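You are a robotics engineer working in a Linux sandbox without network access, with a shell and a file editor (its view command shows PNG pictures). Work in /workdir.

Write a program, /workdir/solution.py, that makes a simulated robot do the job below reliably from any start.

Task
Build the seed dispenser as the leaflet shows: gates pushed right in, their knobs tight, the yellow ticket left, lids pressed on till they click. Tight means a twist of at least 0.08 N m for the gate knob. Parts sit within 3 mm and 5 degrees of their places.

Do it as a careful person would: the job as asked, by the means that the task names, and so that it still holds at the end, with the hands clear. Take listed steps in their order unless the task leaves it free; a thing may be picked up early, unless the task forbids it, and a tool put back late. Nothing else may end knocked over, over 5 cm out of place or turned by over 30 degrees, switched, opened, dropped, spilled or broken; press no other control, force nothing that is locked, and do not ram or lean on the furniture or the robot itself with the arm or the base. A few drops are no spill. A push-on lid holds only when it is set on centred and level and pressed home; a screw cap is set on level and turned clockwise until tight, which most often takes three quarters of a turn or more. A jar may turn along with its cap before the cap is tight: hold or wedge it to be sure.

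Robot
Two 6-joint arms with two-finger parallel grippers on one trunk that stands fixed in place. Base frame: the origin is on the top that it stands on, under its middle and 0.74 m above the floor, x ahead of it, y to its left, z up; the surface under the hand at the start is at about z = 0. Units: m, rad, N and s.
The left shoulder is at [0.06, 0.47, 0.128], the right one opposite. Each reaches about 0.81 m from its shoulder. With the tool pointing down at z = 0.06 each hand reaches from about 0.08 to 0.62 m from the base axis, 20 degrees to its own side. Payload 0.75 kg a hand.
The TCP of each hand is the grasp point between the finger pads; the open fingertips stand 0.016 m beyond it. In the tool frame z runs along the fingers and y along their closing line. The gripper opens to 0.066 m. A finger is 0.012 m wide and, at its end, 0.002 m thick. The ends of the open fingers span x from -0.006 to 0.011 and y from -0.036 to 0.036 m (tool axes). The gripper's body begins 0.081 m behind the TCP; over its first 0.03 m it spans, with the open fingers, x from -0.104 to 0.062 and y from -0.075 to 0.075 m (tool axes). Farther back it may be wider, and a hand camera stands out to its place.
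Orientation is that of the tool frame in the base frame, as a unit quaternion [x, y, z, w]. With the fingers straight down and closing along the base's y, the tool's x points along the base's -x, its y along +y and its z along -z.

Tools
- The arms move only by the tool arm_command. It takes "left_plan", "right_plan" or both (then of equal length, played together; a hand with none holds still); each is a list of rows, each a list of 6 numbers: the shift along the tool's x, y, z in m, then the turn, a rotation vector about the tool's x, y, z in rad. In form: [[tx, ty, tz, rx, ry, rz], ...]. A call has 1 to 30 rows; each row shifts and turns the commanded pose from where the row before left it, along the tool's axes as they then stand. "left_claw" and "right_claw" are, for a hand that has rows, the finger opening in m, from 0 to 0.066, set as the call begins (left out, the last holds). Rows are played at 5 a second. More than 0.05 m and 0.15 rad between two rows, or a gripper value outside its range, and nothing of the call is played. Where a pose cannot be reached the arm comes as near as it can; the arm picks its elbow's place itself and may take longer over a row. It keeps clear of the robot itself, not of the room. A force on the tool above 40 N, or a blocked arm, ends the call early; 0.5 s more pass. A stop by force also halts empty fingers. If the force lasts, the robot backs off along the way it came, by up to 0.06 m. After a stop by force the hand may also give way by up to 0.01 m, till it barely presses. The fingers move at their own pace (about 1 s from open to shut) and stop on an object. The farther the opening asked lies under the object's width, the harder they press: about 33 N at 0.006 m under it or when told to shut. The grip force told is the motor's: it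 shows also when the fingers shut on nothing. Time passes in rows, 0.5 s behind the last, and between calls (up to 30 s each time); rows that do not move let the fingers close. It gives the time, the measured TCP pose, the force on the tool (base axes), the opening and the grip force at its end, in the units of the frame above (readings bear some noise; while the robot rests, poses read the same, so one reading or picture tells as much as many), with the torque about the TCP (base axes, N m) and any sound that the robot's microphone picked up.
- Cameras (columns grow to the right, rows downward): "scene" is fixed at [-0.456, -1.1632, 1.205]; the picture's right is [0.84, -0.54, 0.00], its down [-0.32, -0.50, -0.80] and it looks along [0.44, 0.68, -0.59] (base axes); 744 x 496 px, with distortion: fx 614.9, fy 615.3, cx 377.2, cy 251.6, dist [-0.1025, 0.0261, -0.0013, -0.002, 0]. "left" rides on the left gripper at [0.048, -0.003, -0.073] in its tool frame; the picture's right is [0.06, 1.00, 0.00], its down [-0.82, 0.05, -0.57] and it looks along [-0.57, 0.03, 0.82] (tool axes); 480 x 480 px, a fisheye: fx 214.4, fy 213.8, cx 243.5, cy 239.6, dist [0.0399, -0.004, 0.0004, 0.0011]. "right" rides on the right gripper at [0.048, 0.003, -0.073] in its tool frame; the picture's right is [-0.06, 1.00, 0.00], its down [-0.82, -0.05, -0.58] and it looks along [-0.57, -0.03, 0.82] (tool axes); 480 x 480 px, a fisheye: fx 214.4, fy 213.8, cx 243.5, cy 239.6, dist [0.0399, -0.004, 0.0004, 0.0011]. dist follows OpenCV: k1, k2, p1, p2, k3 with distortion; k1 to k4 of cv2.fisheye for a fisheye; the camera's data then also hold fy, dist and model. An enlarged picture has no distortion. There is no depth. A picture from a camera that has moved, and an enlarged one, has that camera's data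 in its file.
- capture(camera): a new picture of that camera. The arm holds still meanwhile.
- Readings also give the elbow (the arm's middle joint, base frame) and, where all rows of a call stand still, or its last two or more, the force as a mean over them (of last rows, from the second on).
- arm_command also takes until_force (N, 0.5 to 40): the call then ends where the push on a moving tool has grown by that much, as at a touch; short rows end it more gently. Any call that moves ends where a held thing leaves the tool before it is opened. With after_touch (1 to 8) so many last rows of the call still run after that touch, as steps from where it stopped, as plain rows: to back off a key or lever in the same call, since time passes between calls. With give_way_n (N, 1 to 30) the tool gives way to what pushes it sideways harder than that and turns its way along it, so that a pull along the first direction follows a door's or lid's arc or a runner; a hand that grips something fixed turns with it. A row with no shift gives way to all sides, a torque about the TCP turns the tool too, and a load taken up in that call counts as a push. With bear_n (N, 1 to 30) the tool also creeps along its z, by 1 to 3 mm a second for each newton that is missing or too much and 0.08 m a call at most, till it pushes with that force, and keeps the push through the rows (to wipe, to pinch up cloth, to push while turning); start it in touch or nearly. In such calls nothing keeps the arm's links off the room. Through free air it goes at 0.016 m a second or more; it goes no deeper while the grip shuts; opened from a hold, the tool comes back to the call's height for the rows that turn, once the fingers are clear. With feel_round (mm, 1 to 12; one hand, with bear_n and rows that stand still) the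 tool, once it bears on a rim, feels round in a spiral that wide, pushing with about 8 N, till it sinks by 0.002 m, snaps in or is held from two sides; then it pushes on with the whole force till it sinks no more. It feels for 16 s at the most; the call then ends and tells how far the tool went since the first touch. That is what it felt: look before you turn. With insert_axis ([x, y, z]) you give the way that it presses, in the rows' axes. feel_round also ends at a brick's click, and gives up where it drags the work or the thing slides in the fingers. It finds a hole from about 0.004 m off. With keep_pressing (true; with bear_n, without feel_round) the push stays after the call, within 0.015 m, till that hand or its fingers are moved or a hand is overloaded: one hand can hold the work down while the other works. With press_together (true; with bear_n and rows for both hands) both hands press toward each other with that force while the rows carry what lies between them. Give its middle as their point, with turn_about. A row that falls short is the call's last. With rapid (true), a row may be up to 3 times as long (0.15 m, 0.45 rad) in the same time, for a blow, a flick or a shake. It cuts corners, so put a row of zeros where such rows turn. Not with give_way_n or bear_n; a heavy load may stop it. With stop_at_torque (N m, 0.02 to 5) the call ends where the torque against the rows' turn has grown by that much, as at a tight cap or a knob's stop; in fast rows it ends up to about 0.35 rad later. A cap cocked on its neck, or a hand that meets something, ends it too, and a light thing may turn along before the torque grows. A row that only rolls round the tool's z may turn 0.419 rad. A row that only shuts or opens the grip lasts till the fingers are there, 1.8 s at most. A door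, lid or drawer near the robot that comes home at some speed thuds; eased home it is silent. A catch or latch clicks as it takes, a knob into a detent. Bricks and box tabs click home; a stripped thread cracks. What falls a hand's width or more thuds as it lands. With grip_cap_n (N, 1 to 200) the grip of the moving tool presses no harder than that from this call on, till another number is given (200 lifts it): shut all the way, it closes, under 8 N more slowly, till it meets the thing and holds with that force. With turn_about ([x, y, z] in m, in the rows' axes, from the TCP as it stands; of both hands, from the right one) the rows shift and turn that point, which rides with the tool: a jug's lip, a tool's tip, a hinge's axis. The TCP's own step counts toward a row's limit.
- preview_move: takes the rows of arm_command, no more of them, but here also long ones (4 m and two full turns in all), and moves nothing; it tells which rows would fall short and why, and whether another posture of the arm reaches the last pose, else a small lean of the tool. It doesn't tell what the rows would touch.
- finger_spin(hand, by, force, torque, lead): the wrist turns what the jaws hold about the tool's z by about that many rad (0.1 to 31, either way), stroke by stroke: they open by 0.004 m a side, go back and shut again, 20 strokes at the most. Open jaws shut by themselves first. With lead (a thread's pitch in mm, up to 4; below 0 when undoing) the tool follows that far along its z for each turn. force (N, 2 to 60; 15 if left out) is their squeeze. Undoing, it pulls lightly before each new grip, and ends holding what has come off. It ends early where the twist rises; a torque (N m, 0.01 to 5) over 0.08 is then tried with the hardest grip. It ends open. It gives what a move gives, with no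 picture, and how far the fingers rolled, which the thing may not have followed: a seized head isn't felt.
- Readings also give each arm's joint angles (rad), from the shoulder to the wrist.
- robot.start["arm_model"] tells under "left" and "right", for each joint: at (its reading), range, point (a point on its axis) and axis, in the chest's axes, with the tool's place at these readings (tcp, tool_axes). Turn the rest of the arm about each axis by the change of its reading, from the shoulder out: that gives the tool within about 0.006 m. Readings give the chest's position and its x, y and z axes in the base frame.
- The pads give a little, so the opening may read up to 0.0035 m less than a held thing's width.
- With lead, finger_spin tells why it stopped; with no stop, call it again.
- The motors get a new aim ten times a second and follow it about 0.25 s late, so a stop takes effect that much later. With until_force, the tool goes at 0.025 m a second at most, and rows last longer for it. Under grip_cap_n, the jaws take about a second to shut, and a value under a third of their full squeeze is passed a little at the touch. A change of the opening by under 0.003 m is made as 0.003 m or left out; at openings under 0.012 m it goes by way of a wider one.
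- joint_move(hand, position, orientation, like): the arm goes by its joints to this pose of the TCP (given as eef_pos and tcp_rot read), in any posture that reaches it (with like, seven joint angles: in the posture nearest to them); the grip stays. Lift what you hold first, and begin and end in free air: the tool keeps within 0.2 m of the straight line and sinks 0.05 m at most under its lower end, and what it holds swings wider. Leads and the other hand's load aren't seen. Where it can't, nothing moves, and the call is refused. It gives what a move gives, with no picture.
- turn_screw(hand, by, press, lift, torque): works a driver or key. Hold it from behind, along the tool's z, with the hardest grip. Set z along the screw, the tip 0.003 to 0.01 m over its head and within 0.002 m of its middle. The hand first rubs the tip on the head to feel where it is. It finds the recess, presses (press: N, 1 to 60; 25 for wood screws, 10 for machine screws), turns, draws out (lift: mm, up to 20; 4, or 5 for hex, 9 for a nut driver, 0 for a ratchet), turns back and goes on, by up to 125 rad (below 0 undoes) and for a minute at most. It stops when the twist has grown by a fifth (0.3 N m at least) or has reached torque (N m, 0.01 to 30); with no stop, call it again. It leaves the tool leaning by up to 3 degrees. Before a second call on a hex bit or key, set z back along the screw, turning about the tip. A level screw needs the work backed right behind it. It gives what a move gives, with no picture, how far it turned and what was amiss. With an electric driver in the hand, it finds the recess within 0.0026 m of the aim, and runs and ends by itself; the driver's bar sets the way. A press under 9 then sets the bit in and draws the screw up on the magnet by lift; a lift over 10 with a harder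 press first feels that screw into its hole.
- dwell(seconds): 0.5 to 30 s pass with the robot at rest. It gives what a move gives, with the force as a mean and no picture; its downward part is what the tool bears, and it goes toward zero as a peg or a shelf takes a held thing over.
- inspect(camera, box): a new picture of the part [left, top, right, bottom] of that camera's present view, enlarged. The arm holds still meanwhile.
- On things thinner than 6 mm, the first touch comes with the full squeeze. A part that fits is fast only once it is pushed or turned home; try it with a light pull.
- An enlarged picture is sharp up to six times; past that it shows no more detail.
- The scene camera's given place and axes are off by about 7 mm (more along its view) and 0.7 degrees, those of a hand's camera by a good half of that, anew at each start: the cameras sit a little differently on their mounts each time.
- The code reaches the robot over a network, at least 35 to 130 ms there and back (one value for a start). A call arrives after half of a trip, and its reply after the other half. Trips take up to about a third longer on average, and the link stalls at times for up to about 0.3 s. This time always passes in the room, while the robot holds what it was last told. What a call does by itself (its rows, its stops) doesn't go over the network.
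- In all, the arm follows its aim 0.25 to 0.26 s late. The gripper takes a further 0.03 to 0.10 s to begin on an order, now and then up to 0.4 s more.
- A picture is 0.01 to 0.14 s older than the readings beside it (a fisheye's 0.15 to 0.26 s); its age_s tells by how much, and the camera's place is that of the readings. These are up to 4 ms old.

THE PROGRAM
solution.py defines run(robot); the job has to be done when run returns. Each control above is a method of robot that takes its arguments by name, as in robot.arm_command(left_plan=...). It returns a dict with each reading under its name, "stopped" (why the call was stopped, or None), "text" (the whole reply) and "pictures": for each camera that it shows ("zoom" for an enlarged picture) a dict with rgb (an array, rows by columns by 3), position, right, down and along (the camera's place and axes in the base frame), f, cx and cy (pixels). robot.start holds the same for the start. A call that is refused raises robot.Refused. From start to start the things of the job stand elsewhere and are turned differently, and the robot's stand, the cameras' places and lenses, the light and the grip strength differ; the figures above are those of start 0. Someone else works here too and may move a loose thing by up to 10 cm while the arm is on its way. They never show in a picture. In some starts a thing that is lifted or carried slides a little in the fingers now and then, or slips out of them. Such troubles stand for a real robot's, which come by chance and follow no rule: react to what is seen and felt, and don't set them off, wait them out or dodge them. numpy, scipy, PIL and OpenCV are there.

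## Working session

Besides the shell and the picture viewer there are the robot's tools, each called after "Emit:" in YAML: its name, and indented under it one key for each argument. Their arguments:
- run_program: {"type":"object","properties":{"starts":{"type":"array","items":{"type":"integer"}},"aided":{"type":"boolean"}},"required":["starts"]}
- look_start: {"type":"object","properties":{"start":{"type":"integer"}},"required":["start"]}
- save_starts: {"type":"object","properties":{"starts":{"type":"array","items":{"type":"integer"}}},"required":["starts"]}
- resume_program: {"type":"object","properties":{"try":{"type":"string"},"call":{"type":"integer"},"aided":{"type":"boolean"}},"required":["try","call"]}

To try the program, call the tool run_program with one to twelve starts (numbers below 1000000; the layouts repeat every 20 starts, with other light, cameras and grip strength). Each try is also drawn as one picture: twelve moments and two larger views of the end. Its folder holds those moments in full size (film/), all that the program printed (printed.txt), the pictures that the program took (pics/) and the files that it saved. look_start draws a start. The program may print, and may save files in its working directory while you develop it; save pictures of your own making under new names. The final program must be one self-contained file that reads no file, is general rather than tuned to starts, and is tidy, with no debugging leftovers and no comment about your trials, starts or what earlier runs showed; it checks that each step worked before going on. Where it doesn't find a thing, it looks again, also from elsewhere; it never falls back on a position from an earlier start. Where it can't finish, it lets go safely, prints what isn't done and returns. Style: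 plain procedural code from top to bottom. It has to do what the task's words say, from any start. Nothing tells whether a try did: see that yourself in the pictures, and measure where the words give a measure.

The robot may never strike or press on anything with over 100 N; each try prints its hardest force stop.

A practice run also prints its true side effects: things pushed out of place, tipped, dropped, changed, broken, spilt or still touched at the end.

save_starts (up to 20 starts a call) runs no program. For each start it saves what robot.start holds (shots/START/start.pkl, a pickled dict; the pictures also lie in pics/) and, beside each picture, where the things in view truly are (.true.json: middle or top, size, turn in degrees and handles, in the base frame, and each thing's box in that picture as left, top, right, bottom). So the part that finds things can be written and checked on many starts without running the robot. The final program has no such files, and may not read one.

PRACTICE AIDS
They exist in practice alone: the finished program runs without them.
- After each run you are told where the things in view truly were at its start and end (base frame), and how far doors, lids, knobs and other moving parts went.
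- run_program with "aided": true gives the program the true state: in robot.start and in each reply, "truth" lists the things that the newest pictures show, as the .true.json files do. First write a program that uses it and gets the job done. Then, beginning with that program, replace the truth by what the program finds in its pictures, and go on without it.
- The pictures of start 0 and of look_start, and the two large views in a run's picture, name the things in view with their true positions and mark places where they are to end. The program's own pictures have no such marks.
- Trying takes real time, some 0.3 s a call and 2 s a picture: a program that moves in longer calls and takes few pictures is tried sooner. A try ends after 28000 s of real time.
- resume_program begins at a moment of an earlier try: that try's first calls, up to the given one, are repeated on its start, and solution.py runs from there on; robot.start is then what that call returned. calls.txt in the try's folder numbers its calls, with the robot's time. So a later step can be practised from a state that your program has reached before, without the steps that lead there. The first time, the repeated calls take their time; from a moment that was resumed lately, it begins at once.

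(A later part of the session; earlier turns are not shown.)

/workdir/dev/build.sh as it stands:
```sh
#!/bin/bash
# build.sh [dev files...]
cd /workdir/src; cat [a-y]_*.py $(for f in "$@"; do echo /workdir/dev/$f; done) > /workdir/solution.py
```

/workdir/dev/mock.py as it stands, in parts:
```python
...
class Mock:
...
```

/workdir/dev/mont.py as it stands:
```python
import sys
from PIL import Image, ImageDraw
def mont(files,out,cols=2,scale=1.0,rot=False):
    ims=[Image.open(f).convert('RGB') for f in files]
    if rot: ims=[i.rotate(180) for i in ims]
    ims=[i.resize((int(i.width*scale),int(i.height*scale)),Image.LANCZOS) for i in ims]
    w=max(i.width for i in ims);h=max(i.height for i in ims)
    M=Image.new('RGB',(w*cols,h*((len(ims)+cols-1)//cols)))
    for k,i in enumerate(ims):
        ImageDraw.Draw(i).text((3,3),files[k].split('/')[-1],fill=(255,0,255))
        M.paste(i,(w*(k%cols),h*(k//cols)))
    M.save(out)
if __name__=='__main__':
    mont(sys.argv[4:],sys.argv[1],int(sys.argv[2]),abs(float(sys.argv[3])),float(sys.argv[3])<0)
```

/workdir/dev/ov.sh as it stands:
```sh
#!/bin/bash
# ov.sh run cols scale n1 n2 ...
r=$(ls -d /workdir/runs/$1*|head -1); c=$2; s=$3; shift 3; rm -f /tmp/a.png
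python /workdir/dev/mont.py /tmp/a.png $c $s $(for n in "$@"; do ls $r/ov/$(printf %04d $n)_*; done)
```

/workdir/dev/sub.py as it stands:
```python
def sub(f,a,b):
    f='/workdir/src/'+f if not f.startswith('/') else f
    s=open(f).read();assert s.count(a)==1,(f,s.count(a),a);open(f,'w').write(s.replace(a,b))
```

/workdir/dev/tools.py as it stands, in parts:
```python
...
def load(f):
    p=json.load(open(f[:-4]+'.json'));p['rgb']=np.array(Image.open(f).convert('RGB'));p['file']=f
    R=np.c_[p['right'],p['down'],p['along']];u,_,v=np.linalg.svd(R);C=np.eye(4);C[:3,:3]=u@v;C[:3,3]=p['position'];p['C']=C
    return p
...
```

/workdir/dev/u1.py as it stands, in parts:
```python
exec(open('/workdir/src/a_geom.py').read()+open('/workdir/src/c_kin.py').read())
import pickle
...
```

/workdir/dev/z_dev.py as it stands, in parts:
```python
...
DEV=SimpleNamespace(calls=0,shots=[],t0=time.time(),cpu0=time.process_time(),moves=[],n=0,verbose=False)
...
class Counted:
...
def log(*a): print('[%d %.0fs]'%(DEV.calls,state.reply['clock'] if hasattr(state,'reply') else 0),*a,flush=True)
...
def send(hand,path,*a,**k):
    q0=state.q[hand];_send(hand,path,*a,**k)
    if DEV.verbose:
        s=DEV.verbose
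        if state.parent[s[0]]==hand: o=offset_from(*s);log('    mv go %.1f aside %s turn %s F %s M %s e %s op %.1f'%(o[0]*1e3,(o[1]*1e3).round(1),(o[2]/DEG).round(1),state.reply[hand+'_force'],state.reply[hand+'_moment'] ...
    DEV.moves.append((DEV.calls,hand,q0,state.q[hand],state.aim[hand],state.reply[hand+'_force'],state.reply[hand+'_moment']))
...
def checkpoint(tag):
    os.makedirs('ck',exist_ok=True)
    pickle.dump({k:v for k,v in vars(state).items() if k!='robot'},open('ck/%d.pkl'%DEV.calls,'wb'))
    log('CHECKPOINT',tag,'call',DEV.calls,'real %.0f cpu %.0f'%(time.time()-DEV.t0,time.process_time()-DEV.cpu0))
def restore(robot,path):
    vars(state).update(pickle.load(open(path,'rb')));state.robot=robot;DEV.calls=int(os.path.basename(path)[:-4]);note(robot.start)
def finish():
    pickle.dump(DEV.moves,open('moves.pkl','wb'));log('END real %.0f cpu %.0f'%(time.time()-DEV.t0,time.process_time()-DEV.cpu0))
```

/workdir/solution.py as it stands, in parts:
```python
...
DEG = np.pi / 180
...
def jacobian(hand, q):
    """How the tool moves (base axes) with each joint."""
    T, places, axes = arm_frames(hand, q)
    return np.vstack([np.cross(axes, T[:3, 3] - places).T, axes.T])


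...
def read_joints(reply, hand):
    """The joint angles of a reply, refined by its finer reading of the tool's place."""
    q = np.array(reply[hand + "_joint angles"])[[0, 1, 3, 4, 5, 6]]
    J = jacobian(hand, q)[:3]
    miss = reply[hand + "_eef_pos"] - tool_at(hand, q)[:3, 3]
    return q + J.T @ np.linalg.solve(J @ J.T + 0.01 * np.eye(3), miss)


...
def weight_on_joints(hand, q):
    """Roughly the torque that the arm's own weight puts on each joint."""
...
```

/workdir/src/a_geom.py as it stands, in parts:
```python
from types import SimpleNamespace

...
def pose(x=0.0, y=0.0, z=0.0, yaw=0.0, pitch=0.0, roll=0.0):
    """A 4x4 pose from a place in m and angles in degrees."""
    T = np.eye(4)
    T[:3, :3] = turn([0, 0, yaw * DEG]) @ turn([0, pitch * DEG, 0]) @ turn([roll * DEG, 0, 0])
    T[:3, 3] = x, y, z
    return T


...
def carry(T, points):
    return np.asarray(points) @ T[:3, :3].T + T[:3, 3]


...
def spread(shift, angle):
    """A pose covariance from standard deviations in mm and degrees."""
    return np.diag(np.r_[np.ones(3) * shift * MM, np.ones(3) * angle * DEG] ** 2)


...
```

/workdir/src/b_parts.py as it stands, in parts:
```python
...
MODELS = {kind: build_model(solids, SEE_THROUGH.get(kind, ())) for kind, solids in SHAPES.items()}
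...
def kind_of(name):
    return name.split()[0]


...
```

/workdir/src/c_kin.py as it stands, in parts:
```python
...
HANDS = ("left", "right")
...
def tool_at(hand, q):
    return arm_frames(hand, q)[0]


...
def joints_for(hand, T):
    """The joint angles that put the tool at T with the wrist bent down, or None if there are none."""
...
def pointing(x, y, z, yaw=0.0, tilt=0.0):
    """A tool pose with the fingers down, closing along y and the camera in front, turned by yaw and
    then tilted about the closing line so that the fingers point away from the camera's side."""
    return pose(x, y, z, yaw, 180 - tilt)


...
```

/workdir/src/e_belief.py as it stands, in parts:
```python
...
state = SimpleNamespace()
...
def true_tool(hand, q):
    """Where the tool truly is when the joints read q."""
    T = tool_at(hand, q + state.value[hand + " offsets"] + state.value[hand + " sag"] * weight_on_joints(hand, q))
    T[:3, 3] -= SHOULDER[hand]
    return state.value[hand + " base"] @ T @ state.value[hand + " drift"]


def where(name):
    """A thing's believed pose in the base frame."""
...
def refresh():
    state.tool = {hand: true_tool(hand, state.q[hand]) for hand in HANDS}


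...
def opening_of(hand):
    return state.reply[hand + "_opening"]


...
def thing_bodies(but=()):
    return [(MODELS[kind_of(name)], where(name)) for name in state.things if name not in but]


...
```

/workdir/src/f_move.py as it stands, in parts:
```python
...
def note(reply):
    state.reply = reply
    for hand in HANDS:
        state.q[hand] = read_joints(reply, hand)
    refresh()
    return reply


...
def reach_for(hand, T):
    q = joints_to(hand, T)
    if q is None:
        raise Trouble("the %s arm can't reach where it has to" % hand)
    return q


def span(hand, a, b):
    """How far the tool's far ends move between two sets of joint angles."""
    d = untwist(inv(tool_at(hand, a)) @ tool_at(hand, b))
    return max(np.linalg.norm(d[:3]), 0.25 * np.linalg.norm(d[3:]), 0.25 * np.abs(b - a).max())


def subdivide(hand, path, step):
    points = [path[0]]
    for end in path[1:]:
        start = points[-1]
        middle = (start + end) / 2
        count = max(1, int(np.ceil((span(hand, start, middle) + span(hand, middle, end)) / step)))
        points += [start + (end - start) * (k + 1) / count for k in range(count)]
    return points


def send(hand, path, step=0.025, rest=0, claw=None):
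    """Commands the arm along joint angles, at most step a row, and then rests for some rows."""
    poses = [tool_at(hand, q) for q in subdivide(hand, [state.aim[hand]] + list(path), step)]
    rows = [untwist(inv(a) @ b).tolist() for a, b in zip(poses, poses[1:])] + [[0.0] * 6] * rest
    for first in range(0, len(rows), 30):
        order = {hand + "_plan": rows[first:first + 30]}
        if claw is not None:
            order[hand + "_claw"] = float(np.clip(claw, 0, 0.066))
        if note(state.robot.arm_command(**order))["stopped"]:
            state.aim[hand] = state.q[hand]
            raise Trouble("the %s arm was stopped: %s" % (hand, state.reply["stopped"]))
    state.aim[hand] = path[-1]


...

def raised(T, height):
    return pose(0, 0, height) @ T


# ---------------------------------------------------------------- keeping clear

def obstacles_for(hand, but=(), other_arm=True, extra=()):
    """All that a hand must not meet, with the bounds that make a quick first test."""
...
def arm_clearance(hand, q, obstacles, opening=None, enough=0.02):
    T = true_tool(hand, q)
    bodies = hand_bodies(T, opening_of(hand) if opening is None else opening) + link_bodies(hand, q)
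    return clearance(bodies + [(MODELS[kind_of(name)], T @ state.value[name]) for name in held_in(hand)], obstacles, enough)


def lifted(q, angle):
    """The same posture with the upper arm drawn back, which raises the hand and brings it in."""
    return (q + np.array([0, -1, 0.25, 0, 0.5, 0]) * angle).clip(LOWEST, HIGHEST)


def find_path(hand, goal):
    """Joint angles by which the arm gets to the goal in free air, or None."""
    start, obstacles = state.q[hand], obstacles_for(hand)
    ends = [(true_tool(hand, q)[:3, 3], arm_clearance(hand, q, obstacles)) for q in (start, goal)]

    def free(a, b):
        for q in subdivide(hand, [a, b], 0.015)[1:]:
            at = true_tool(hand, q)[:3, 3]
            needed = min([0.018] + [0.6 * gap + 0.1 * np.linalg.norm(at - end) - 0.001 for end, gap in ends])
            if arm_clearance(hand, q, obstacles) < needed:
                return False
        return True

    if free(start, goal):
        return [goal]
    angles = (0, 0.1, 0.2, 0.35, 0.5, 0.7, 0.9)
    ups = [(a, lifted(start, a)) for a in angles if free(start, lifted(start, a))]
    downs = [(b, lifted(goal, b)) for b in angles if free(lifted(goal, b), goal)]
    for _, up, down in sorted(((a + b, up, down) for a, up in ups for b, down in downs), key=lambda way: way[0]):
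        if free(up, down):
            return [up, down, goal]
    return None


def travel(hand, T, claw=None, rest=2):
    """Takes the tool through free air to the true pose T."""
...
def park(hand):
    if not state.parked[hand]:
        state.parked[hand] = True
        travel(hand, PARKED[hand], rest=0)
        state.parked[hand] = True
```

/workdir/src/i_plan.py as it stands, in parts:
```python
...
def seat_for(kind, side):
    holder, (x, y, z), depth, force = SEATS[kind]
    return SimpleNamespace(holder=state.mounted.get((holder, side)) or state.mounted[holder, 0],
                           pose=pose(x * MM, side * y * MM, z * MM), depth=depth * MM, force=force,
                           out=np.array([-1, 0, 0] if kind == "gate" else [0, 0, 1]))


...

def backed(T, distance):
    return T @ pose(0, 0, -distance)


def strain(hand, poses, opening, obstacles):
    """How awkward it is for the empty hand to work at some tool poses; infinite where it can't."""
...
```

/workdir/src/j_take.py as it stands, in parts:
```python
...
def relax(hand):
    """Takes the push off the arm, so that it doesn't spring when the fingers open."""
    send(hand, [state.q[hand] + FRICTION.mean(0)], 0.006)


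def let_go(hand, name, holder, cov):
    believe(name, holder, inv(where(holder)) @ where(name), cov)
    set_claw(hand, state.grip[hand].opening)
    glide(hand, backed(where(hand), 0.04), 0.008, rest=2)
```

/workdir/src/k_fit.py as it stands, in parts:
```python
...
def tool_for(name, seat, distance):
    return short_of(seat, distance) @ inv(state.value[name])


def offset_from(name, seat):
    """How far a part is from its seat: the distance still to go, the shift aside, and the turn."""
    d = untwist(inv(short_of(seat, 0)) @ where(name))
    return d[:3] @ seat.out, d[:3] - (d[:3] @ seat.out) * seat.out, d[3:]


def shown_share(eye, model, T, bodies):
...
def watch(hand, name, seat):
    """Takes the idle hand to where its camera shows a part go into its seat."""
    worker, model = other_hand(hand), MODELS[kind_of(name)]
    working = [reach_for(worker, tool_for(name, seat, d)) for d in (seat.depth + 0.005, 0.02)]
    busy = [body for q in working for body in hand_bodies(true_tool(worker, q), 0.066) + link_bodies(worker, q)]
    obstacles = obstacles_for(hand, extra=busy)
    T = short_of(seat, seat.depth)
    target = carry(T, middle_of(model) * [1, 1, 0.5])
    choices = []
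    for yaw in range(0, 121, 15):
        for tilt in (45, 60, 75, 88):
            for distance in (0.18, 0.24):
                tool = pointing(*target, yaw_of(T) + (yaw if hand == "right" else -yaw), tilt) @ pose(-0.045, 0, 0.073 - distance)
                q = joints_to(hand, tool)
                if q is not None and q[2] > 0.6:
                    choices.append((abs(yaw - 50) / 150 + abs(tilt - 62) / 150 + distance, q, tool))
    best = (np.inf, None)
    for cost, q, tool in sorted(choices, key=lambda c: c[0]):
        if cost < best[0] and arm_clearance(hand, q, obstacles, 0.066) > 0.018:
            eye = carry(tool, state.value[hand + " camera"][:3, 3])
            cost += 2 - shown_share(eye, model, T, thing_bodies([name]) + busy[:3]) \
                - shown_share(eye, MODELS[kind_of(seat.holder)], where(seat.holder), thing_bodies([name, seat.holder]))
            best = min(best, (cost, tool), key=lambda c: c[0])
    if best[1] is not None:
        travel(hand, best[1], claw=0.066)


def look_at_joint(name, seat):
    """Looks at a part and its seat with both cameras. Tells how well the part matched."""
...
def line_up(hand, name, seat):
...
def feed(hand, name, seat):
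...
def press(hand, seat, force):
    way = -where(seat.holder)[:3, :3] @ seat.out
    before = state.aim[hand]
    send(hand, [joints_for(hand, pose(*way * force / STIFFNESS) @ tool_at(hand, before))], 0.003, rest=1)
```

```bash
cd /workdir; cat >> dev/mock.py <<'E'
def from_ck(path,n=1):
    r=Mock(n);vars(state).update(pickle.load(open(path,'rb')));state.robot=r
    for h in HANDS: r.q[h]=state.aim[h];r.T[h]=tool_at(h,state.aim[h]);r.o[h]=opening_of(h)
    refresh();return r
def show(T): return np.r_[T[:3,3]*1e3,Rotation.from_matrix(T[:3,:3]).as_euler('ZYX',degrees=True)[::-1]].round(1)
E
dev/build.sh; cat > /tmp/p3.py <<'E'
import sys;sys.path.insert(0,'/workdir/dev')
from mock import *
from_ck('/workdir/runs/011_start1/ck/91.pkl');name='panel 1';seat=seat_for('panel',-1)
travel('left',tool_for(name,seat,seat.depth+.02))
tr=S.travel
def t(hand,T,**k):
    print(show(T));g=reach_for(hand,T);print(g,state.q[hand]);ob=obstacles_for(hand)
    for a in (0,.1,.2,.35,.5,.7,.9): print(a,[round(arm_clearance(hand,lifted(q,a),ob)*1e3) for q in(g,state.q[hand])],show(true_tool(hand,lifted(g,a)))[:3],[round(arm_clearance(hand,q,ob)*1e3) for q in subdivide(hand,[lifted(state.q[hand],a),lifted(g,a)],.04)])
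    print(find_path(hand,g))
S.travel=t;watch('right',name,seat)
E
python /tmp/p3.py
```

```text
[ 338.9   -5.6  135.  -180.    75.  -162.9]
[ 1.36672475  0.44926741  1.79015174 -1.75136611  0.99912007  2.26394222] [ 0.55737507 -0.4603148   1.91063574 -0.06607181  1.68693644  0.59804733]
0 [20, 20] [338.9  -5.6 135. ] [20, 20, 20, 20, 20, 20, 20, 20, 20, 20, 10, 15, 14, 20]
0.1 [8, 20] [340.5 -21.5 183. ] [20, 20, 20, 20, 20, 20, 20, 20, 20, 20, 15, -1, 9, 8]
0.2 [6, 20] [340.7 -41.7 228.7] [20, 20, 20, 20, 20, 20, 20, 20, 20, 20, 20, 15, -8, 6]
0.35 [7, 20] [338.5 -79.5 291.7] [20, 20, 20, 20, 20, 20, 20, 20, 20, 20, 20, 20, 20, 7]
0.5 [20, 20] [ 333.3 -125.2  346.9] [20, 20, 20, 20, 20, 20, 20, 20, 20, 20, 20, 20, 20, 20]
0.7 [20, 20] [ 322.5 -195.8  406.8] [20, 20, 20, 20, 20, 20, 20, 20, 20, 20, 20, 20, 20, 20]
0.9 [20, 20] [ 308.  -274.2  449.2] [20, 20, 20, 20, 20, 20, 20, 20, 20, 20, 20, 20, 20, 20]
None
```

```bash
cd /workdir; python - <<'E'
import sys;sys.path.insert(0,'/workdir/dev')
from sub import sub
sub('/workdir/src/f_move.py','''    if free(start, goal):
        return [goal]
    angles = (0, 0.1, 0.2, 0.35, 0.5, 0.7, 0.9)
    ups = [(a, lifted(start, a)) for a in angles if free(start, lifted(start, a))]
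    downs = [(b, lifted(goal, b)) for b in angles if free(lifted(goal, b), goal)]
    for _, up, down in sorted(((a + b, up, down) for a, up in ups for b, down in downs), key=lambda way: way[0]):
        if free(up, down):
            return [up, down, goal]
    return None
''','''    def ways_out(q):
        ways = []
        for back in (0, 0.06, 0.13):
            first = joints_for(hand, backed(tool_at(hand, q), back)) if back else q
            if first is not None and free(q, first):
                for angle in (0, 0.1, 0.2, 0.35, 0.5, 0.7, 0.9):
                    if not free(first, lifted(first, angle)):
                        break
                    ways.append((3 * back + angle, [first, lifted(first, angle)]))
        return ways

    if free(start, goal):
        return [goal]
    pairs = [(a + b, out, home) for (a, out), (b, home) in product(ways_out(start), ways_out(goal))]
    for _, out, home in sorted(pairs, key=lambda pair: pair[0])[:150]:
        if free(out[-1], home[-1]):
            return out + home[::-1] + [goal]
    return None
''')
sub('/workdir/src/f_move.py','''def raised(T, height):
    return pose(0, 0, height) @ T
''','''def raised(T, height):
    return pose(0, 0, height) @ T


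def backed(T, distance):
    return T @ pose(0, 0, -distance)
''')
sub('/workdir/src/i_plan.py','''def backed(T, distance):
    return T @ pose(0, 0, -distance)


''','')
sub('/workdir/src/a_geom.py','from types','from itertools import product\nfrom types')
sub('/workdir/src/f_move.py','''        count = max(1, int(np.ceil((span(hand, start, middle) + span(hand, middle, end)) / step)))
''','''        count = int(np.ceil((span(hand, start, middle) + span(hand, middle, end)) / step - 1e-6))
''')
sub('/workdir/src/f_move.py','''for a, b in zip(poses, poses[1:])] + [[0.0] * 6] * rest
''','''for a, b in zip(poses, poses[1:])] + [[0.0] * 6] * max(rest, 2 - len(poses))
''')
sub('/workdir/src/k_fit.py','''    best = (np.inf, None)
    for cost, q, tool in sorted(choices, key=lambda c: c[0]):
        if cost < best[0] and arm_clearance(hand, q, obstacles, 0.066) > 0.018:
            eye = carry(tool, state.value[hand + " camera"][:3, 3])
            cost += 2 - shown_share(eye, model, T, thing_bodies([name]) + busy[:3]) \\
                - shown_share(eye, MODELS[kind_of(seat.holder)], where(seat.holder), thing_bodies([name, seat.holder]))
            best = min(best, (cost, tool), key=lambda c: c[0])
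    if best[1] is not None:
        travel(hand, best[1], claw=0.066)
''','''    usable = []
    for cost, q, tool in choices:
        if arm_clearance(hand, q, obstacles, 0.066, 0.03) > 0.024:
            eye = carry(tool, state.value[hand + " camera"][:3, 3])
            cost -= shown_share(eye, model, T, thing_bodies([name]) + busy[:3])
            cost -= shown_share(eye, MODELS[kind_of(seat.holder)], where(seat.holder), thing_bodies([name, seat.holder]))
            usable.append((cost, q, tool))
    for _, q, tool in sorted(usable, key=lambda c: c[0])[:6]:
        if find_path(hand, q) is not None:
            return travel(hand, tool, claw=0.066)
''')
E
dev/build.sh; time python /tmp/p3.py | head -2
cat > dev/exp3.py <<'E'
def run(robot):
    robot=Counted(robot);restore(robot,'/workdir/runs/011_start1/ck/91.pkl')
    try:
            hand='left';seat=seat_for('panel',-1);name='panel 1'
            travel(hand,tool_for(name,seat,seat.depth+.02));watch('right',name,seat);DEV.verbose=(name,seat)
            line_up(hand,name,seat);checkpoint('lined')
            log('feed',feed(hand,name,seat));press(hand,seat,seat.force);look_at_joint(name,seat);log(offset_from(name,seat))
            relax(hand);let_go(hand,name,seat.holder,spread(1.5,1));look_at_joint(name,seat);log(offset_from(name,seat))
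    except Exception: traceback.print_exc()
    finish()
E
dev/build.sh z_dev.py exp3.py
```

```text
[ 325.8   -9.6  112.5 -180.    88.  -162.9]
[ 1.40949823  0.57814657  1.85139717 -1.99124646  1.2344674   2.54452286] [ 0.55737507 -0.4603148   1.91063574 -0.06607181  1.68693644  0.59804733]
real	0m1.362s
user	0m1.469s
sys	0m0.100s
```

Emit:
resume_program:
  try: "011_start1"
  call: 91

```text
start 1: the program ran to its end; ended at 138 s after 29 calls; force stops 0; side effects: none; picture: runs/012_start1/film.png
truly, at the start (base frame, m): dispenser foot middle [0.421, 0.105, 0.018], turned -88.0 degrees; bin bracket middle [0.247, 0.308, 0.024], turned -114.0 degrees; spill pan middle [0.415, 0.282, 0.009], turned 0.0 degrees; spill grid middle [0.6, 0.226, 0.007], turned -109.0 degrees; side panel middle [0.451, 0.434, 0.062], turned -67.0 degrees; spout housing middle [0.361, -0.05, 0.032], turned -80.0 degrees; slide gate middle [0.273, 0.138, 0.014], turned -105.0 degrees; seed hopper middle [0.489, -0.049, 0.058], turned -91.0 degrees; hopper pane middle [0.449, -0.253, 0.037], turned -86.0 degrees; chia price ticket middle [0.37, -0.258, 0.029], turned -86.0 degrees; side panel middle [0.469, 0.39, 0.062], turned -67.0 degrees; spout housing middle [0.367, -0.147, 0.032], turned -98.0 degrees; slide gate middle [0.268, 0.064, 0.014], turned -90.0 degrees; seed hopper middle [0.469, -0.141, 0.058], turned -96.0 degrees; hopper pane middle [0.489, -0.25, 0.037], turned -86.0 degrees; flax price ticket middle [0.41, -0.256, 0.029], turned -86.0 degrees
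truly, at the end (base frame, m): dispenser foot middle [0.421, 0.105, 0.018], turned -88.0 degrees; bin bracket middle [0.247, 0.308, 0.024], turned -114.0 degrees; spill pan middle [0.415, 0.282, 0.009], turned 0.0 degrees; spill grid middle [0.6, 0.226, 0.007], turned -109.0 degrees; side panel middle [0.424, 0.021, 0.068], turned -88.0 degrees; spout housing middle [0.361, -0.05, 0.032], turned -80.0 degrees; slide gate middle [0.273, 0.138, 0.014], turned -105.0 degrees; seed hopper middle [0.489, -0.049, 0.058], turned -91.0 degrees; hopper pane middle [0.449, -0.253, 0.037], turned -86.0 degrees; chia price ticket middle [0.37, -0.258, 0.029], turned -86.0 degrees; side panel middle [0.469, 0.39, 0.062], turned -67.0 degrees; spout housing middle [0.367, -0.147, 0.032], turned -98.0 degrees; slide gate middle [0.268, 0.064, 0.014], turned -90.0 degrees; seed hopper middle [0.469, -0.141, 0.058], turned -96.0 degrees; hopper pane middle [0.489, -0.25, 0.037], turned -86.0 degrees; flax price ticket middle [0.41, -0.256, 0.029], turned -86.0 degrees
2  0.1 -0.2] F [4.5, -9.2, -0.3] M [0.09, 0.03, 0.08] e [-0.3 -1.6  0.3  0.2 -0.3 -0.1] op 11.1
[106 125s]     mv go 24.5 aside [0.1 1.1 0. ] turn [ 0.1  0.3 -0.1] F [1.2, -2.2, -3.4] M [0.07, -0.03, 0.05] e [-0.2 -1.6 -0.4 -0.1 -0.3  0.1] op 11.1
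[107 126s]     mv go 27.8 aside [ 0.  -2.2  0. ] turn [-0.3 -0.1 -0.2] F [1.2, -0.4, -3.5] M [-0.13, 0.01, -0.03] e [ 0.  -1.6 -0.1 -0.3 -0.3  0.1] op 11.1
[107 126s] CHECKPOINT lined call 107 real 35 cpu 1
[108 127s]     mv go 26.3 aside [ 0.9 -0.6  0. ] turn [-0.2 -0.3 -0.2] F [5.2, -8.4, 0.3] M [0.05, 0.13, 0.05] e [-0.3 -1.4  0.2 -0.1 -0.1  0.1] op 11.1
[109 128s]     mv go 19.6 aside [-0.8  0.4  0. ] turn [0.1 0.2 0.1] F [0.3, -0.5, 2.0] M [-0.08, -0.06, -0.01] e [-0.3  0.4  0.2  0.2  0.  -0.1] op 11.1
[110 129s]     mv go 19.5 aside [-0.6  0.2  0. ] turn [ 0.2  0.1 -0.1] F [2.4, -5.9, -0.7] M [0.01, 0.06, 0.1] e [-0.3 -1.8  0.7 -0.3 -0.7  0.1] op 11.1
[111 130s]     mv go 0.4 aside [ 0.3 -1.   0. ] turn [ 0.  -0.2 -0.2] F [-1.6, -1.3, 6.4] M [0.16, 0.32, 0.11] e [-0.4  0.4  0.5 -0.1 -0.3  0.2] op 11.1
[111 130s] feed True
[112 132s]     mv go 0.5 aside [ 2.1 -2.5  0. ] turn [-0.3 -1.  -0.6] F [-2.8, -0.5, 13.8] M [0.34, 0.27, 0.21] e [-0.6  1.2  0.6  0.5 -0.3  0.3] op 11.1
[113 132s]   accept #9 l foot m=0.68 n=1339 d [ 0.2 -0.1  0.2 -0.1  0.1 -0.1] sd [0.5 0.4 0.4 0.2 0.2 0.2]
[113 132s]   accept #10 l panel 1 m=0.48 n=288 d [-0.1  0.3 -0.1  0.3  0.1 -0.1] sd [0.3 0.2 0.3 0.1 0.2 0.2]
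[114 132s]   accept #11 r foot m=0.61 n=1335 d [ 0.2  0.2  0.2  0.1  0.  -0. ] sd [0.3 0.3 0.2 0.1 0.1 0.1]
[114 132s]   accept #12 r panel 1 m=0.70 n=170 d [-0.6  1.2  0.2  0.8  0.3  0.1] sd [0.4 0.3 0.3 0.2 0.2 0.2]
[114 132s] (np.float64(0.0004452826868523215), array([ 0., -0.,  0.]), array([-0.  , -0.02, -0.01]))
[115 133s]     mv go 0.4 aside [ 1.3 -1.3  0. ] turn [ 0.1 -0.9 -0.4] F [-1.9, 4.6, -0.6] M [-0.11, -0.19, -0.07] e [-0.  -0.2 -0.   0.  -0.2  0. ] op 11.1
[119 138s]   accept #13 l foot m=0.68 n=1480 d [-0.3  0.   0.   0.1  0.   0. ] sd [0.4 0.4 0.3 0.1 0.2 0.1]
[119 138s]   accept #14 l panel 1 m=0.72 n=287 d [-0.8  0.6 -0.3 -0.1  0.6  0.2] sd [1.5 1.5 1.5 1.  1.  1. ]
[120 138s]   accept #15 r foot m=0.61 n=1382 d [ 0.   0.3  0.1 -0.  -0.  -0. ] sd [0.3 0.3 0.2 0.1 0.1 0.1]
[120 138s]   accept #16 r panel 1 m=0.78 n=190 d [-0.6  0.3  0.5  0.1  0.1  0. ] sd [1.1 0.6 0.7 0.3 0.4 0.3]
[120 138s] (np.float64(0.0004863065856305412), array([ 0., -0.,  0.]), array([ 0.  , -0.01, -0.  ]))
[120 138s] END real 48 cpu 2
```

```bash
cd /workdir; head -22 runs/012_start1/printed.txt | cut -c1-190; dev/ov.sh 012 4 1 1 2 3 4 9 10 11 12
```

```text
[94 117s]   accept #1 l foot m=0.69 n=1455 d [-0.8  0.1  0.8  0.2 -0.2  0.2] sd [2.1 1.9 1.6 0.4 0.4 0.5]
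[94 117s]   accept #2 l panel 1 m=0.65 n=304 d [-0.1 -0.1 -0.1 -0.   0.  -0.1] sd [2.3 0.6 1.  0.4 1.2 0.4]
[95 117s]   accept #3 r foot m=0.61 n=1526 d [-0.1  2.3 -1.8  0.3 -0.   0.2] sd [3.2 3.4 4.2 0.6 0.6 0.6]
[95 117s]   accept #4 r panel 1 m=0.73 n=309 d [-0.4 -0.6 -0.2  0.2 -0.3 -0.3] sd [0.8 0.6 0.8 0.4 0.4 0.4]
[96 119s]     mv go 29.9 aside [-0.3  0.8  0. ] turn [0.5 0.2 0. ] F [0.3, -0.4, 1.3] M [0.07, 0.07, 0.08] e [-0.   0.   0.6 -0.2 -0.6  0.3] op 11.1
[97 120s]     mv go 27.5 aside [-0.6  1.5  0. ] turn [0.6 0.2 0.1] F [0.4, -0.3, -2.1] M [-0.11, 0.01, 0.01] e [-0.1 -1.3  0.7 -0.1 -0.8  0.3] op 11.1
[98 120s]     mv go 27.6 aside [-0.6  1.7  0. ] turn [0.6 0.2 0.1] F [0.9, -2.0, -0.6] M [-0.12, 0.01, -0.05] e [-0.1 -1.3  0.7 -0.1 -0.8  0.3] op 11.1
[99 120s]   accept #5 l foot m=0.68 n=1416 d [-0.2 -0.   0.2  0.1 -0.  -0.1] sd [0.3 0.3 0.3 0.2 0.2 0.2]
[99 120s]   accept #6 l panel 1 m=0.67 n=314 d [-0.1  0.1 -0.1  0.   0.1  0. ] sd [0.4 0.3 0.4 0.2 0.3 0.2]
[100 120s]   accept #7 r foot m=0.60 n=1388 d [ 0.   0.2 -0.1 -0.1 -0.   0.1] sd [0.4 0.4 0.3 0.2 0.2 0.2]
[100 120s]   accept #8 r panel 1 m=0.73 n=308 d [-0.1 -0.3 -0.  -0.  -0.2 -0.1] sd [0.5 0.3 0.3 0.2 0.3 0.2]
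[101 122s]     mv go 23.9 aside [-0.4  0.2  0. ] turn [0.2 0.2 0.3] F [5.0, -8.3, 0.6] M [0.06, 0.07, 0.04] e [-0.1 -1.4  0.6 -0.1 -0.6 -0.1] op 11.1
[102 122s]     mv go 22.2 aside [-0.4 -0.7  0. ] turn [ 0.2  0.  -0.1] F [2.7, -5.3, -2.1] M [-0.06, -0.11, 0.01] e [-0.2 -1.4  0.3  0.1 -0.2 -0.4] op 11.1
[103 123s]     mv go 23.4 aside [-1.2  0.5  0. ] turn [ 0.4  0.2 -0.1] F [1.9, -2.7, -2.2] M [-0.07, -0.06, -0.04] e [-0.2 -1.5 -0.3  0.2 -0.  -0.1] op 11.1
[104 124s]     mv go 23.2 aside [-1.1  0.2  0. ] turn [ 0.3  0.2 -0.2] F [4.5, -9.3, 0.6] M [0.12, 0.05, 0.08] e [-0.3 -1.6  0.3  0.2 -0.3 -0.1] op 11.1
[105 124s]     mv go 24.4 aside [-1.1  0.1  0. ] turn [ 0.2  0.1 -0.2] F [4.5, -9.2, -0.3] M [0.09, 0.03, 0.08] e [-0.3 -1.6  0.3  0.2 -0.3 -0.1] op 11.1
[106 125s]     mv go 24.5 aside [0.1 1.1 0. ] turn [ 0.1  0.3 -0.1] F [1.2, -2.2, -3.4] M [0.07, -0.03, 0.05] e [-0.2 -1.6 -0.4 -0.1 -0.3  0.1] op 11.1
[107 126s]     mv go 27.8 aside [ 0.  -2.2  0. ] turn [-0.3 -0.1 -0.2] F [1.2, -0.4, -3.5] M [-0.13, 0.01, -0.03] e [ 0.  -1.6 -0.1 -0.3 -0.3  0.1] op 11.1
[107 126s] CHECKPOINT lined call 107 real 35 cpu 1
[108 127s]     mv go 26.3 aside [ 0.9 -0.6  0. ] turn [-0.2 -0.3 -0.2] F [5.2, -8.4, 0.3] M [0.05, 0.13, 0.05] e [-0.3 -1.4  0.2 -0.1 -0.1  0.1] op 11.1
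[109 128s]     mv go 19.6 aside [-0.8  0.4  0. ] turn [0.1 0.2 0.1] F [0.3, -0.5, 2.0] M [-0.08, -0.06, -0.01] e [-0.3  0.4  0.2  0.2  0.  -0.1] op 11.1
[110 129s]     mv go 19.5 aside [-0.6  0.2  0. ] turn [ 0.2  0.1 -0.1] F [2.4, -5.9, -0.7] M [0.01, 0.06, 0.1] e [-0.3 -1.8  0.7 -0.3 -0.7  0.1] op 11.1
```

View /tmp/a.png

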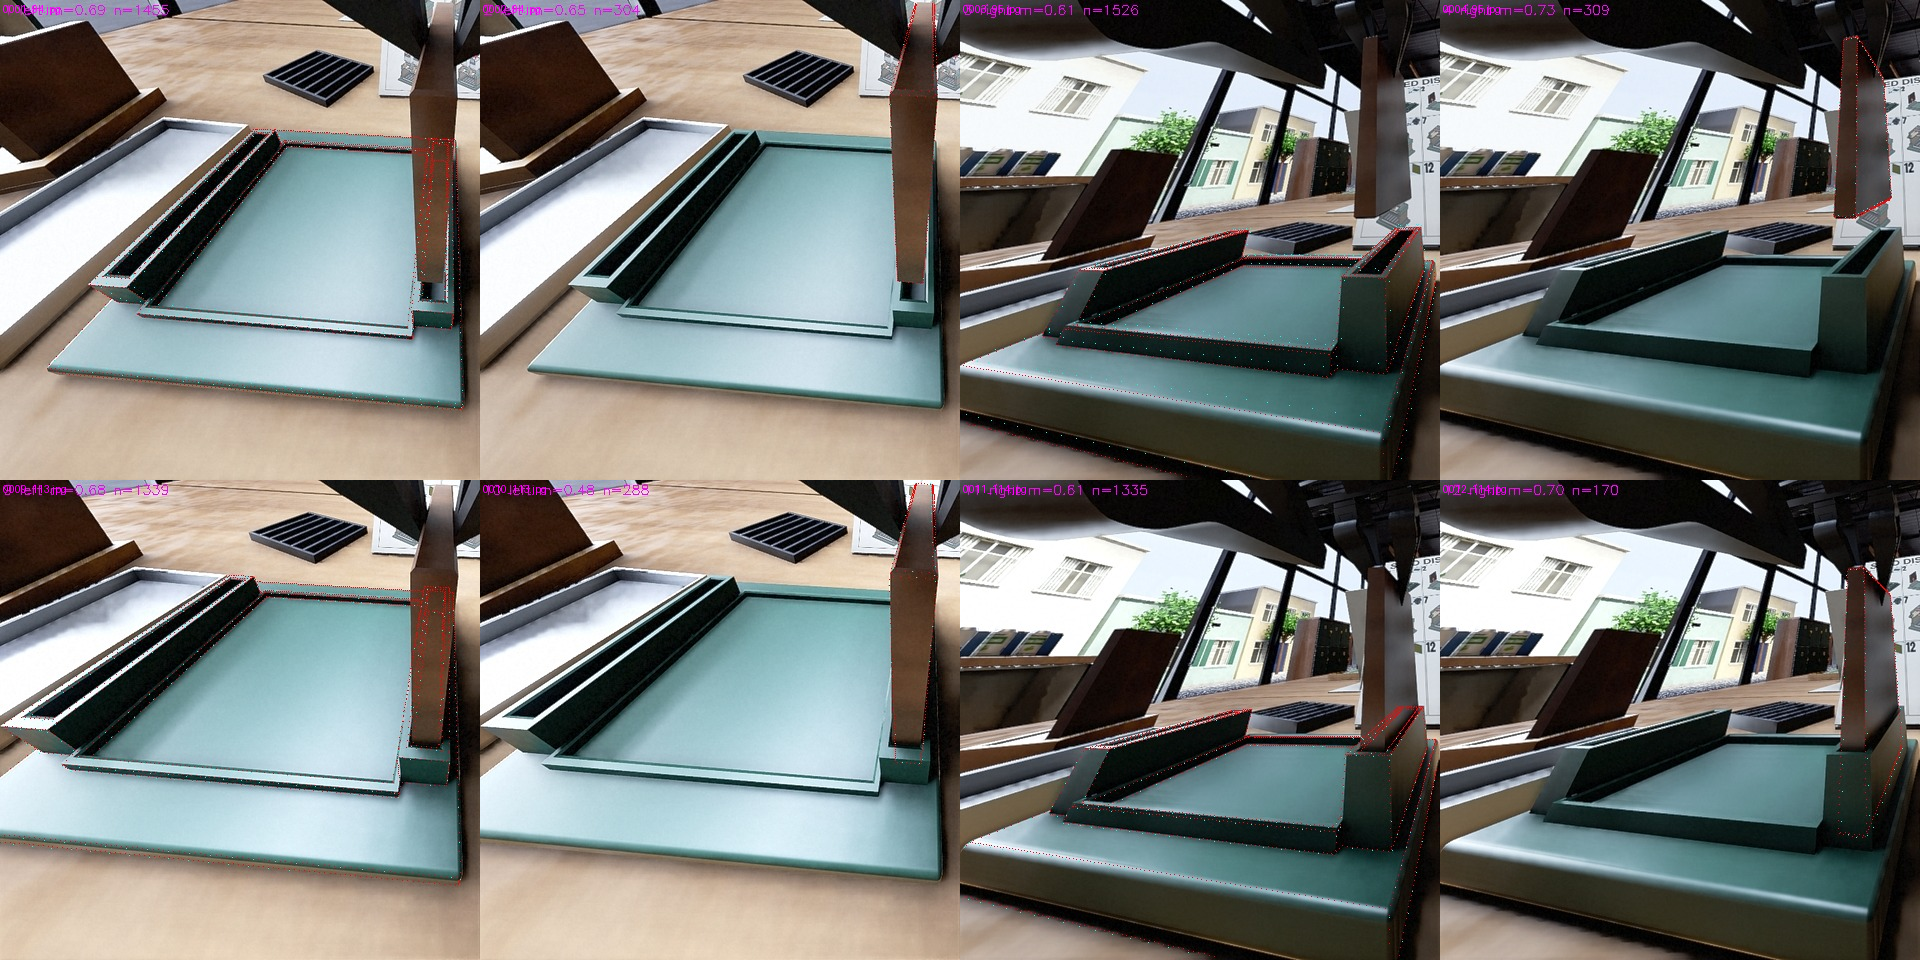

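```bash
cd /workdir; cat > /tmp/k2.py <<'E'
import sys,pickle;sys.path.insert(0,'/workdir')
from solution import *
np.set_printoptions(precision=2,suppress=True,linewidth=200)
L=pickle.load(open('/workdir/runs/008_start1/log.pkl','rb'))
q0=None
for l in L[46:80]:
    q=read_joints(l['r'],l['h'])
    if q0 is None: q0=l['cmd']
    print(l['tag'],((l['cmd']-q0)/DEG)[:1],'q',(q-q0)/DEG,'e',(l['cmd']-q)/DEG,'tau',jacobian('left',q).T@np.r_[l['r']['left_force'],l['r']['left_moment']])
print()
for l in L:
    if l['tag'] in('rand',):
        q=read_joints(l['r'],l['h']);print(np.sign(l['cmd']-prev).astype(int),'e',(l['cmd']-q)/DEG,'w',weight_on_joints('left',q)[1:5])
    prev=l['cmd']
E
python /tmp/k2.py
```

```text
out [0.] q [ 0.1  -0.28 -0.22 -0.43  0.11  0.08] e [-0.1   0.28  0.22  0.43 -0.11 -0.08] tau [ 0.13 -0.73 -0.95 -0.06 -0.38 -0.  ]
j3+1 [0.] q [ 0.09 -0.28 -0.11 -4.16 -0.01  0.08] e [-0.09  0.28  0.11  0.16  0.01 -0.08] tau [ 0.15 -0.95 -1.13 -0.06 -0.35 -0.02]
out [0.] q [ 0.08 -0.31  0.01 -7.78  0.01 -0.15] e [-0.08  0.31 -0.01 -0.22 -0.01  0.15] tau [ 0.26 -0.61 -0.8  -0.02 -0.29 -0.03]
j3-1 [0.] q [ 0.06 -0.24  0.02 -4.35  0.04 -0.04] e [-0.06  0.24 -0.02  0.35 -0.04  0.04] tau [ 0.13 -0.18  0.39  0.06  0.32  0.01]
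out [0.] q [ 0.07 -0.26  0.03 -4.17  3.96  0.19] e [-0.07  0.26 -0.03  0.17  0.04 -0.19] tau [-0.53 -0.11  0.61 -0.12  0.5   0.03]
j4+1 [0.] q [ 0.05 -0.23  0.07 -4.06  0.14  0.08] e [-0.05  0.23 -0.07  0.06 -0.14 -0.08] tau [ 0.02 -0.33 -0.36 -0.08 -0.07 -0.01]
out [0.] q [ 0.07 -0.25  0.12 -4.17 -3.82  0.08] e [-0.07  0.25 -0.12  0.17 -0.18 -0.08] tau [ 0.33 -0.08 -0.63  0.05 -0.4   0.02]
j4-1 [0.] q [ 0.07 -0.19  0.08 -4.17  0.02 -0.04] e [-0.07  0.19 -0.08  0.17 -0.02  0.04] tau [-0.21  0.1   0.56  0.    0.31  0.01]
out [0.] q [ 0.07 -0.19  0.08 -4.17  0.02  3.57] e [-0.07  0.19 -0.08  0.17 -0.02  0.43] tau [-0.12  0.11  0.63  0.03  0.46 -0.  ]
j5+1 [0.] q [ 0.05 -0.18  0.09 -4.06  0.02  0.08] e [-0.05  0.18 -0.09  0.06 -0.02 -0.08] tau [-0.22 -0.08  0.15 -0.13  0.19  0.  ]
out [0.] q [ 0.06 -0.18  0.11 -4.06 -0.07 -3.82] e [-0.06  0.18 -0.11  0.06  0.07 -0.18] tau [-0.12 -0.23  0.06 -0.1   0.19  0.  ]
j5-1 [0.] q [ 0.07 -0.18  0.11 -4.17 -0.08 -0.32] e [-0.07  0.18 -0.11  0.17  0.08  0.32] tau [ 0.04 -0.    0.25  0.03  0.15  0.01]
home [10.44] q [ 10.76  -4.79 -12.2  -22.4   10.04   6.95] e [-0.33 -0.92 -0.6   0.12  0.04 -0.3 ] tau [ 0.01  0.98  0.71  0.23  0.01 -0.03]
tri [10.69] q [ 10.82  -5.06 -12.19 -22.42  10.13   7.18] e [-0.13 -0.91 -0.36  0.39  0.21 -0.28] tau [ 0.15  0.18 -0.84 -0.15 -0.95  0.01]
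tri [10.94] q [ 11.21  -5.23 -12.24 -22.28  10.71   7.18] e [-0.27 -0.99 -0.06  0.5  -0.13 -0.03] tau [ 0.72  0.21 -1.19 -0.03 -1.28 -0.  ]
tri [11.19] q [ 11.48  -5.55 -12.04 -22.17  10.75   7.58] e [-0.3  -0.91 -0.01  0.63  0.08 -0.18] tau [ 0.45 -0.33 -1.65 -0.28 -1.39 -0.03]
tri [11.44] q [ 11.67  -5.74 -11.92 -21.89  10.91   7.64] e [-0.24 -0.97  0.12  0.61  0.17  0.01] tau [ 0.83 -0.13 -1.69 -0.14 -1.56 -0.05]
tri [11.69] q [ 11.84  -6.01 -11.46 -21.48  11.35   7.98] e [-0.15 -0.95 -0.09  0.45 -0.02 -0.08] tau [ 0.55  0.24 -1.15 -0.08 -1.23  0.02]
tri [11.94] q [ 12.05  -6.22 -11.4  -21.27  11.41   8.04] e [-0.11 -1.    0.1   0.49  0.17  0.11] tau [ 0.62 -0.01 -1.54 -0.13 -1.48 -0.02]
tri [12.19] q [ 12.35  -6.69 -10.82 -21.2   11.54   8.44] e [-0.17 -0.77 -0.23  0.67  0.3  -0.04] tau [ 0.55  0.01 -1.48 -0.19 -1.31 -0.02]
tri [12.44] q [ 12.52  -6.88 -10.62 -20.67  12.01   8.56] e [-0.08 -0.84 -0.18  0.39  0.08  0.09] tau [ 0.45  0.15 -0.63  0.02 -0.72  0.02]
tri [12.19] q [ 12.52  -6.89 -10.64 -20.79  11.99   8.56] e [-0.34 -0.58 -0.41  0.26 -0.16 -0.16] tau [-0.03  1.28  0.85  0.28 -0.04 -0.01]
tri [11.94] q [ 12.22  -6.93 -10.84 -20.77  12.05   8.39] e [-0.28 -0.28 -0.46 -0.01 -0.46 -0.24] tau [0.06 1.02 1.43 0.45 0.79 0.02]
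tri [11.69] q [ 12.01  -6.96 -11.09 -21.06  11.34   8.16] e [-0.32 -0.01 -0.46  0.03 -0.01 -0.26] tau [-0.07  0.35  0.49  0.13  0.34 -0.01]
tri [11.44] q [ 11.71  -6.95 -11.3  -21.26  11.36   7.76] e [-0.28  0.23 -0.5  -0.02 -0.28 -0.1 ] tau [-0.45  0.5   1.54  0.25  1.17  0.01]
tri [11.19] q [ 11.54  -6.78 -11.72 -21.49  11.31   7.58] e [-0.35  0.32 -0.33 -0.04 -0.48 -0.18] tau [-0.61 -0.06  1.29  0.12  1.26  0.02]
tri [10.94] q [ 11.27  -6.43 -12.13 -21.77  11.28   7.24] e [-0.34  0.21 -0.17 -0.01 -0.69 -0.09] tau [-0.06  0.61  1.72  0.46  1.28  0.03]
tri [10.69] q [ 11.1   -6.17 -12.39 -22.26  10.62   7.07] e [-0.41  0.21 -0.16  0.23 -0.29 -0.17] tau [0.07 0.19 0.47 0.2  0.39 0.02]
tri [10.44] q [ 10.77  -6.13 -12.42 -22.28  10.51   7.07] e [-0.34  0.41 -0.38  0.   -0.43 -0.42] tau [-0.41 -0.28  1.01  0.1   1.15  0.04]
tri [10.19] q [ 10.55  -5.82 -12.58 -22.45  10.23   6.84] e [-0.37  0.36 -0.47 -0.08 -0.39 -0.44] tau [-0.65  0.51  1.71  0.23  1.34  0.03]
tri [9.94] q [ 10.2   -5.76 -12.72 -22.66   9.49   6.27] e [-0.26  0.54 -0.58 -0.12  0.1  -0.12] tau [ 0.03 -0.41 -0.12  0.02  0.22  0.  ]
tri [9.69] q [  9.72  -5.54 -12.92 -22.8    9.35   5.86] e [-0.04  0.57 -0.63 -0.23 -0.01  0.04] tau [-0.83 -0.09  0.62 -0.13  0.71 -0.02]
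tri [9.44] q [  9.76  -5.43 -12.95 -23.6    9.12   5.86] e [-0.32  0.71 -0.85  0.31 -0.03 -0.21] tau [-0.46 -0.18  0.92  0.11  1.03  0.01]
tri [9.19] q [  9.55  -5.05 -13.3  -23.65   9.03   5.58] e [-0.36  0.59 -0.75  0.12 -0.2  -0.18] tau [-0.77  0.19  1.54  0.11  1.39  0.03]

[-1  1  1  1 -1 -1] e [-0.21  0.65 -0.07  0.49  0.15 -0.36] w [ 6.85  3.92 -0.18  0.18]
[-1 -1  1 -1 -1  1] e [-0.08 -0.77  0.15 -0.26  0.01  0.47] w [5.72 4.03 0.04 0.29]
[-1 -1  1  1  1 -1] e [-0.17 -0.2  -0.17  0.15  0.72  0.01] w [ 3.61  3.88 -0.04  0.13]
[ 1  1 -1 -1  1  1] e [-0.36  0.34 -0.44  0.16 -0.12 -0.  ] w [6.76 3.82 0.15 0.13]
[-1 -1  1  1 -1 -1] e [-0.12  0.14 -0.23 -0.16  0.04  0.09] w [3.35 3.89 0.07 0.2 ]
[ 1  1 -1 -1 -1  1] e [-0.14  0.71 -1.01  0.06 -0.07  0.17] w [6.72 3.87 0.11 0.12]
[ 1 -1 -1  1  1  1] e [-0.15 -0.83 -0.59  0.16  0.26  0.11] w [6.11 3.7  0.11 0.04]
[-1  1 -1  1 -1 -1] e [-0.28  0.53 -0.68  0.4  -0.2  -0.09] w [ 6.85  3.82 -0.    0.12]
[-1  1 -1  1 -1 -1] e [-0.16  0.6  -0.93  0.28  0.29 -0.05] w [ 7.54  3.88 -0.16  0.21]
[ 1 -1  1 -1  1  1] e [-0.24 -0.74  0.15  0.17  0.23  0.15] w [ 6.09  3.69 -0.    0.01]
[ 1  1 -1 -1 -1  1] e [-0.21  0.37 -0.4   0.42 -0.3  -0.29] w [7.29 3.83 0.05 0.08]
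[-1 -1  1 -1 -1  1] e [-0.04 -0.24 -0.43 -0.32  0.43  0.09] w [4.77 3.84 0.12 0.1 ]
[ 1  1 -1 -1  1  1] e [-0.17  0.74 -1.13 -0.08  0.39 -0.24] w [5.51 3.7  0.13 0.07]
[-1  1 -1  1 -1 -1] e [-0.26  0.51 -0.76  0.11  0.05 -0.4 ] w [6.64 3.82 0.09 0.1 ]
[-1 -1  1  1 -1 -1] e [-0.01 -0.47 -0.31 -0.07  0.19 -0.17] w [ 5.53  3.85 -0.17  0.15]
[ 1 -1  1 -1 -1  1] e [-0.03 -0.65  0.07 -0.04 -0.07 -0.29] w [4.88 3.82 0.19 0.19]
[ 1  1 -1  1  1  1] e [-0.29  0.24 -0.2   0.58 -0.05 -0.09] w [7.79 3.4  0.08 0.04]
[-1 -1  1  1 -1 -1] e [-0.24 -0.64 -0.09  0.44 -0.02 -0.14] w [ 6.1   3.84 -0.16  0.16]
[ 1  1 -1 -1  1  1] e [-0.06  0.1  -0.02  0.27 -0.11  0.08] w [ 8.12  3.68 -0.14  0.2 ]
[-1 -1  1 -1 -1  1] e [-0.16 -0.47 -0.14 -0.19  0.23  0.18] w [4.96 3.71 0.01 0.01]
```

```bash
cd /workdir; cat > dev/exp4.py <<'E'
def run(robot):
    robot=Counted(robot);restore(robot,'/workdir/runs/010_start1/ck/76.pkl');h='left';L=[]
    park('right');travel(h,pointing(.40,.08,.22,0,20));q0=state.aim[h].copy()
    def step(q,tag):
        send(h,[q]);r=state.reply;L.append((tag,q-q0,state.q[h]-q0,jacobian(h,state.q[h]).T@np.r_[r[h+'_force'],r[h+'_moment']],r[h+'_eef_pos']))
    for j,amp in((4,1.6),(2,1.6),(1,2.4),(0,.8)):
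        for a in list(np.arange(1,17)/16)+list(1-np.arange(1,17)/16): step(q0+np.eye(6)[j]*a*amp*DEG,j)
    pickle.dump(L,open('L.pkl','wb'))
    T=tool_at(h,q0)
    for k in range(2):
        r=note(robot.joint_move(hand=h,position=T[:3,3].tolist(),orientation=Rotation.from_matrix(T[:3,:3]).as_quat().tolist()));log('jm',(q0-state.q[h])/DEG)
        state.aim[h]=q0;send(h,[q0]);log('still',(q0-state.q[h])/DEG)
        send(h,[q0+DEG*np.array([1,-2,1,1,1,1])]);log('out',(state.aim[h]-state.q[h])/DEG)
    finish()
E
dev/build.sh z_dev.py exp4.py
```

```text
(no output)
```

Emit:
resume_program:
  try: "010_start1"
  call: 76

```text
start 1: the program ran to its end; ended at 196 s after 136 calls; force stops 0; side effects: none; picture: runs/013_start1/film.png
truly, at the start (base frame, m): dispenser foot middle [0.421, 0.105, 0.018], turned -88.0 degrees; bin bracket middle [0.247, 0.308, 0.024], turned -114.0 degrees; spill pan middle [0.415, 0.282, 0.009], turned 0.0 degrees; spill grid middle [0.6, 0.226, 0.007], turned -109.0 degrees; side panel middle [0.451, 0.434, 0.062], turned -67.0 degrees; spout housing middle [0.361, -0.05, 0.032], turned -80.0 degrees; slide gate middle [0.273, 0.138, 0.014], turned -105.0 degrees; seed hopper middle [0.489, -0.049, 0.058], turned -91.0 degrees; hopper pane middle [0.449, -0.253, 0.037], turned -86.0 degrees; chia price ticket middle [0.37, -0.258, 0.029], turned -86.0 degrees; side panel middle [0.469, 0.39, 0.062], turned -67.0 degrees; spout housing middle [0.367, -0.147, 0.032], turned -98.0 degrees; slide gate middle [0.268, 0.064, 0.014], turned -90.0 degrees; seed hopper middle [0.469, -0.141, 0.058], turned -96.0 degrees; hopper pane middle [0.489, -0.25, 0.037], turned -86.0 degrees; flax price ticket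 middle [0.41, -0.256, 0.029], turned -86.0 degrees
truly, at the end (base frame, m): dispenser foot middle [0.421, 0.105, 0.018], turned -88.0 degrees; bin bracket middle [0.247, 0.308, 0.024], turned -114.0 degrees; spill pan middle [0.415, 0.282, 0.009], turned 0.0 degrees; spill grid middle [0.6, 0.226, 0.007], turned -109.0 degrees; side panel middle [0.451, 0.434, 0.062], turned -67.0 degrees; spout housing middle [0.361, -0.05, 0.032], turned -80.0 degrees; slide gate middle [0.273, 0.138, 0.014], turned -105.0 degrees; seed hopper middle [0.489, -0.049, 0.058], turned -91.0 degrees; hopper pane middle [0.449, -0.253, 0.037], turned -86.0 degrees; chia price ticket middle [0.37, -0.258, 0.029], turned -86.0 degrees; side panel middle [0.469, 0.39, 0.062], turned -67.0 degrees; spout housing middle [0.367, -0.147, 0.032], turned -98.0 degrees; slide gate middle [0.268, 0.064, 0.014], turned -90.0 degrees; seed hopper middle [0.469, -0.141, 0.058], turned -96.0 degrees; hopper pane middle [0.489, -0.25, 0.037], turned -86.0 degrees; flax price ticket middle [0.41, -0.256, 0.029], turned -86.0 degrees
[207 192s] jm [-0.19 -0.61 -0.46  0.09  0.1   0.18]
[208 193s] still [-0.1  -0.64 -0.47  0.08  0.11 -0.05]
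[209 194s] out [ 0.02 -1.95  0.02  0.12  0.19  0.15]
[210 194s] jm [ 0.01 -0.54 -0.46 -0.3  -0.64  0.06]
[211 195s] still [ 0.02 -0.56 -0.43 -0.29 -0.61  0.06]
[212 196s] out [ 0.09 -1.88 -0.16 -0.01  0.38  0.26]
[212 196s] END real 70 cpu 0
```

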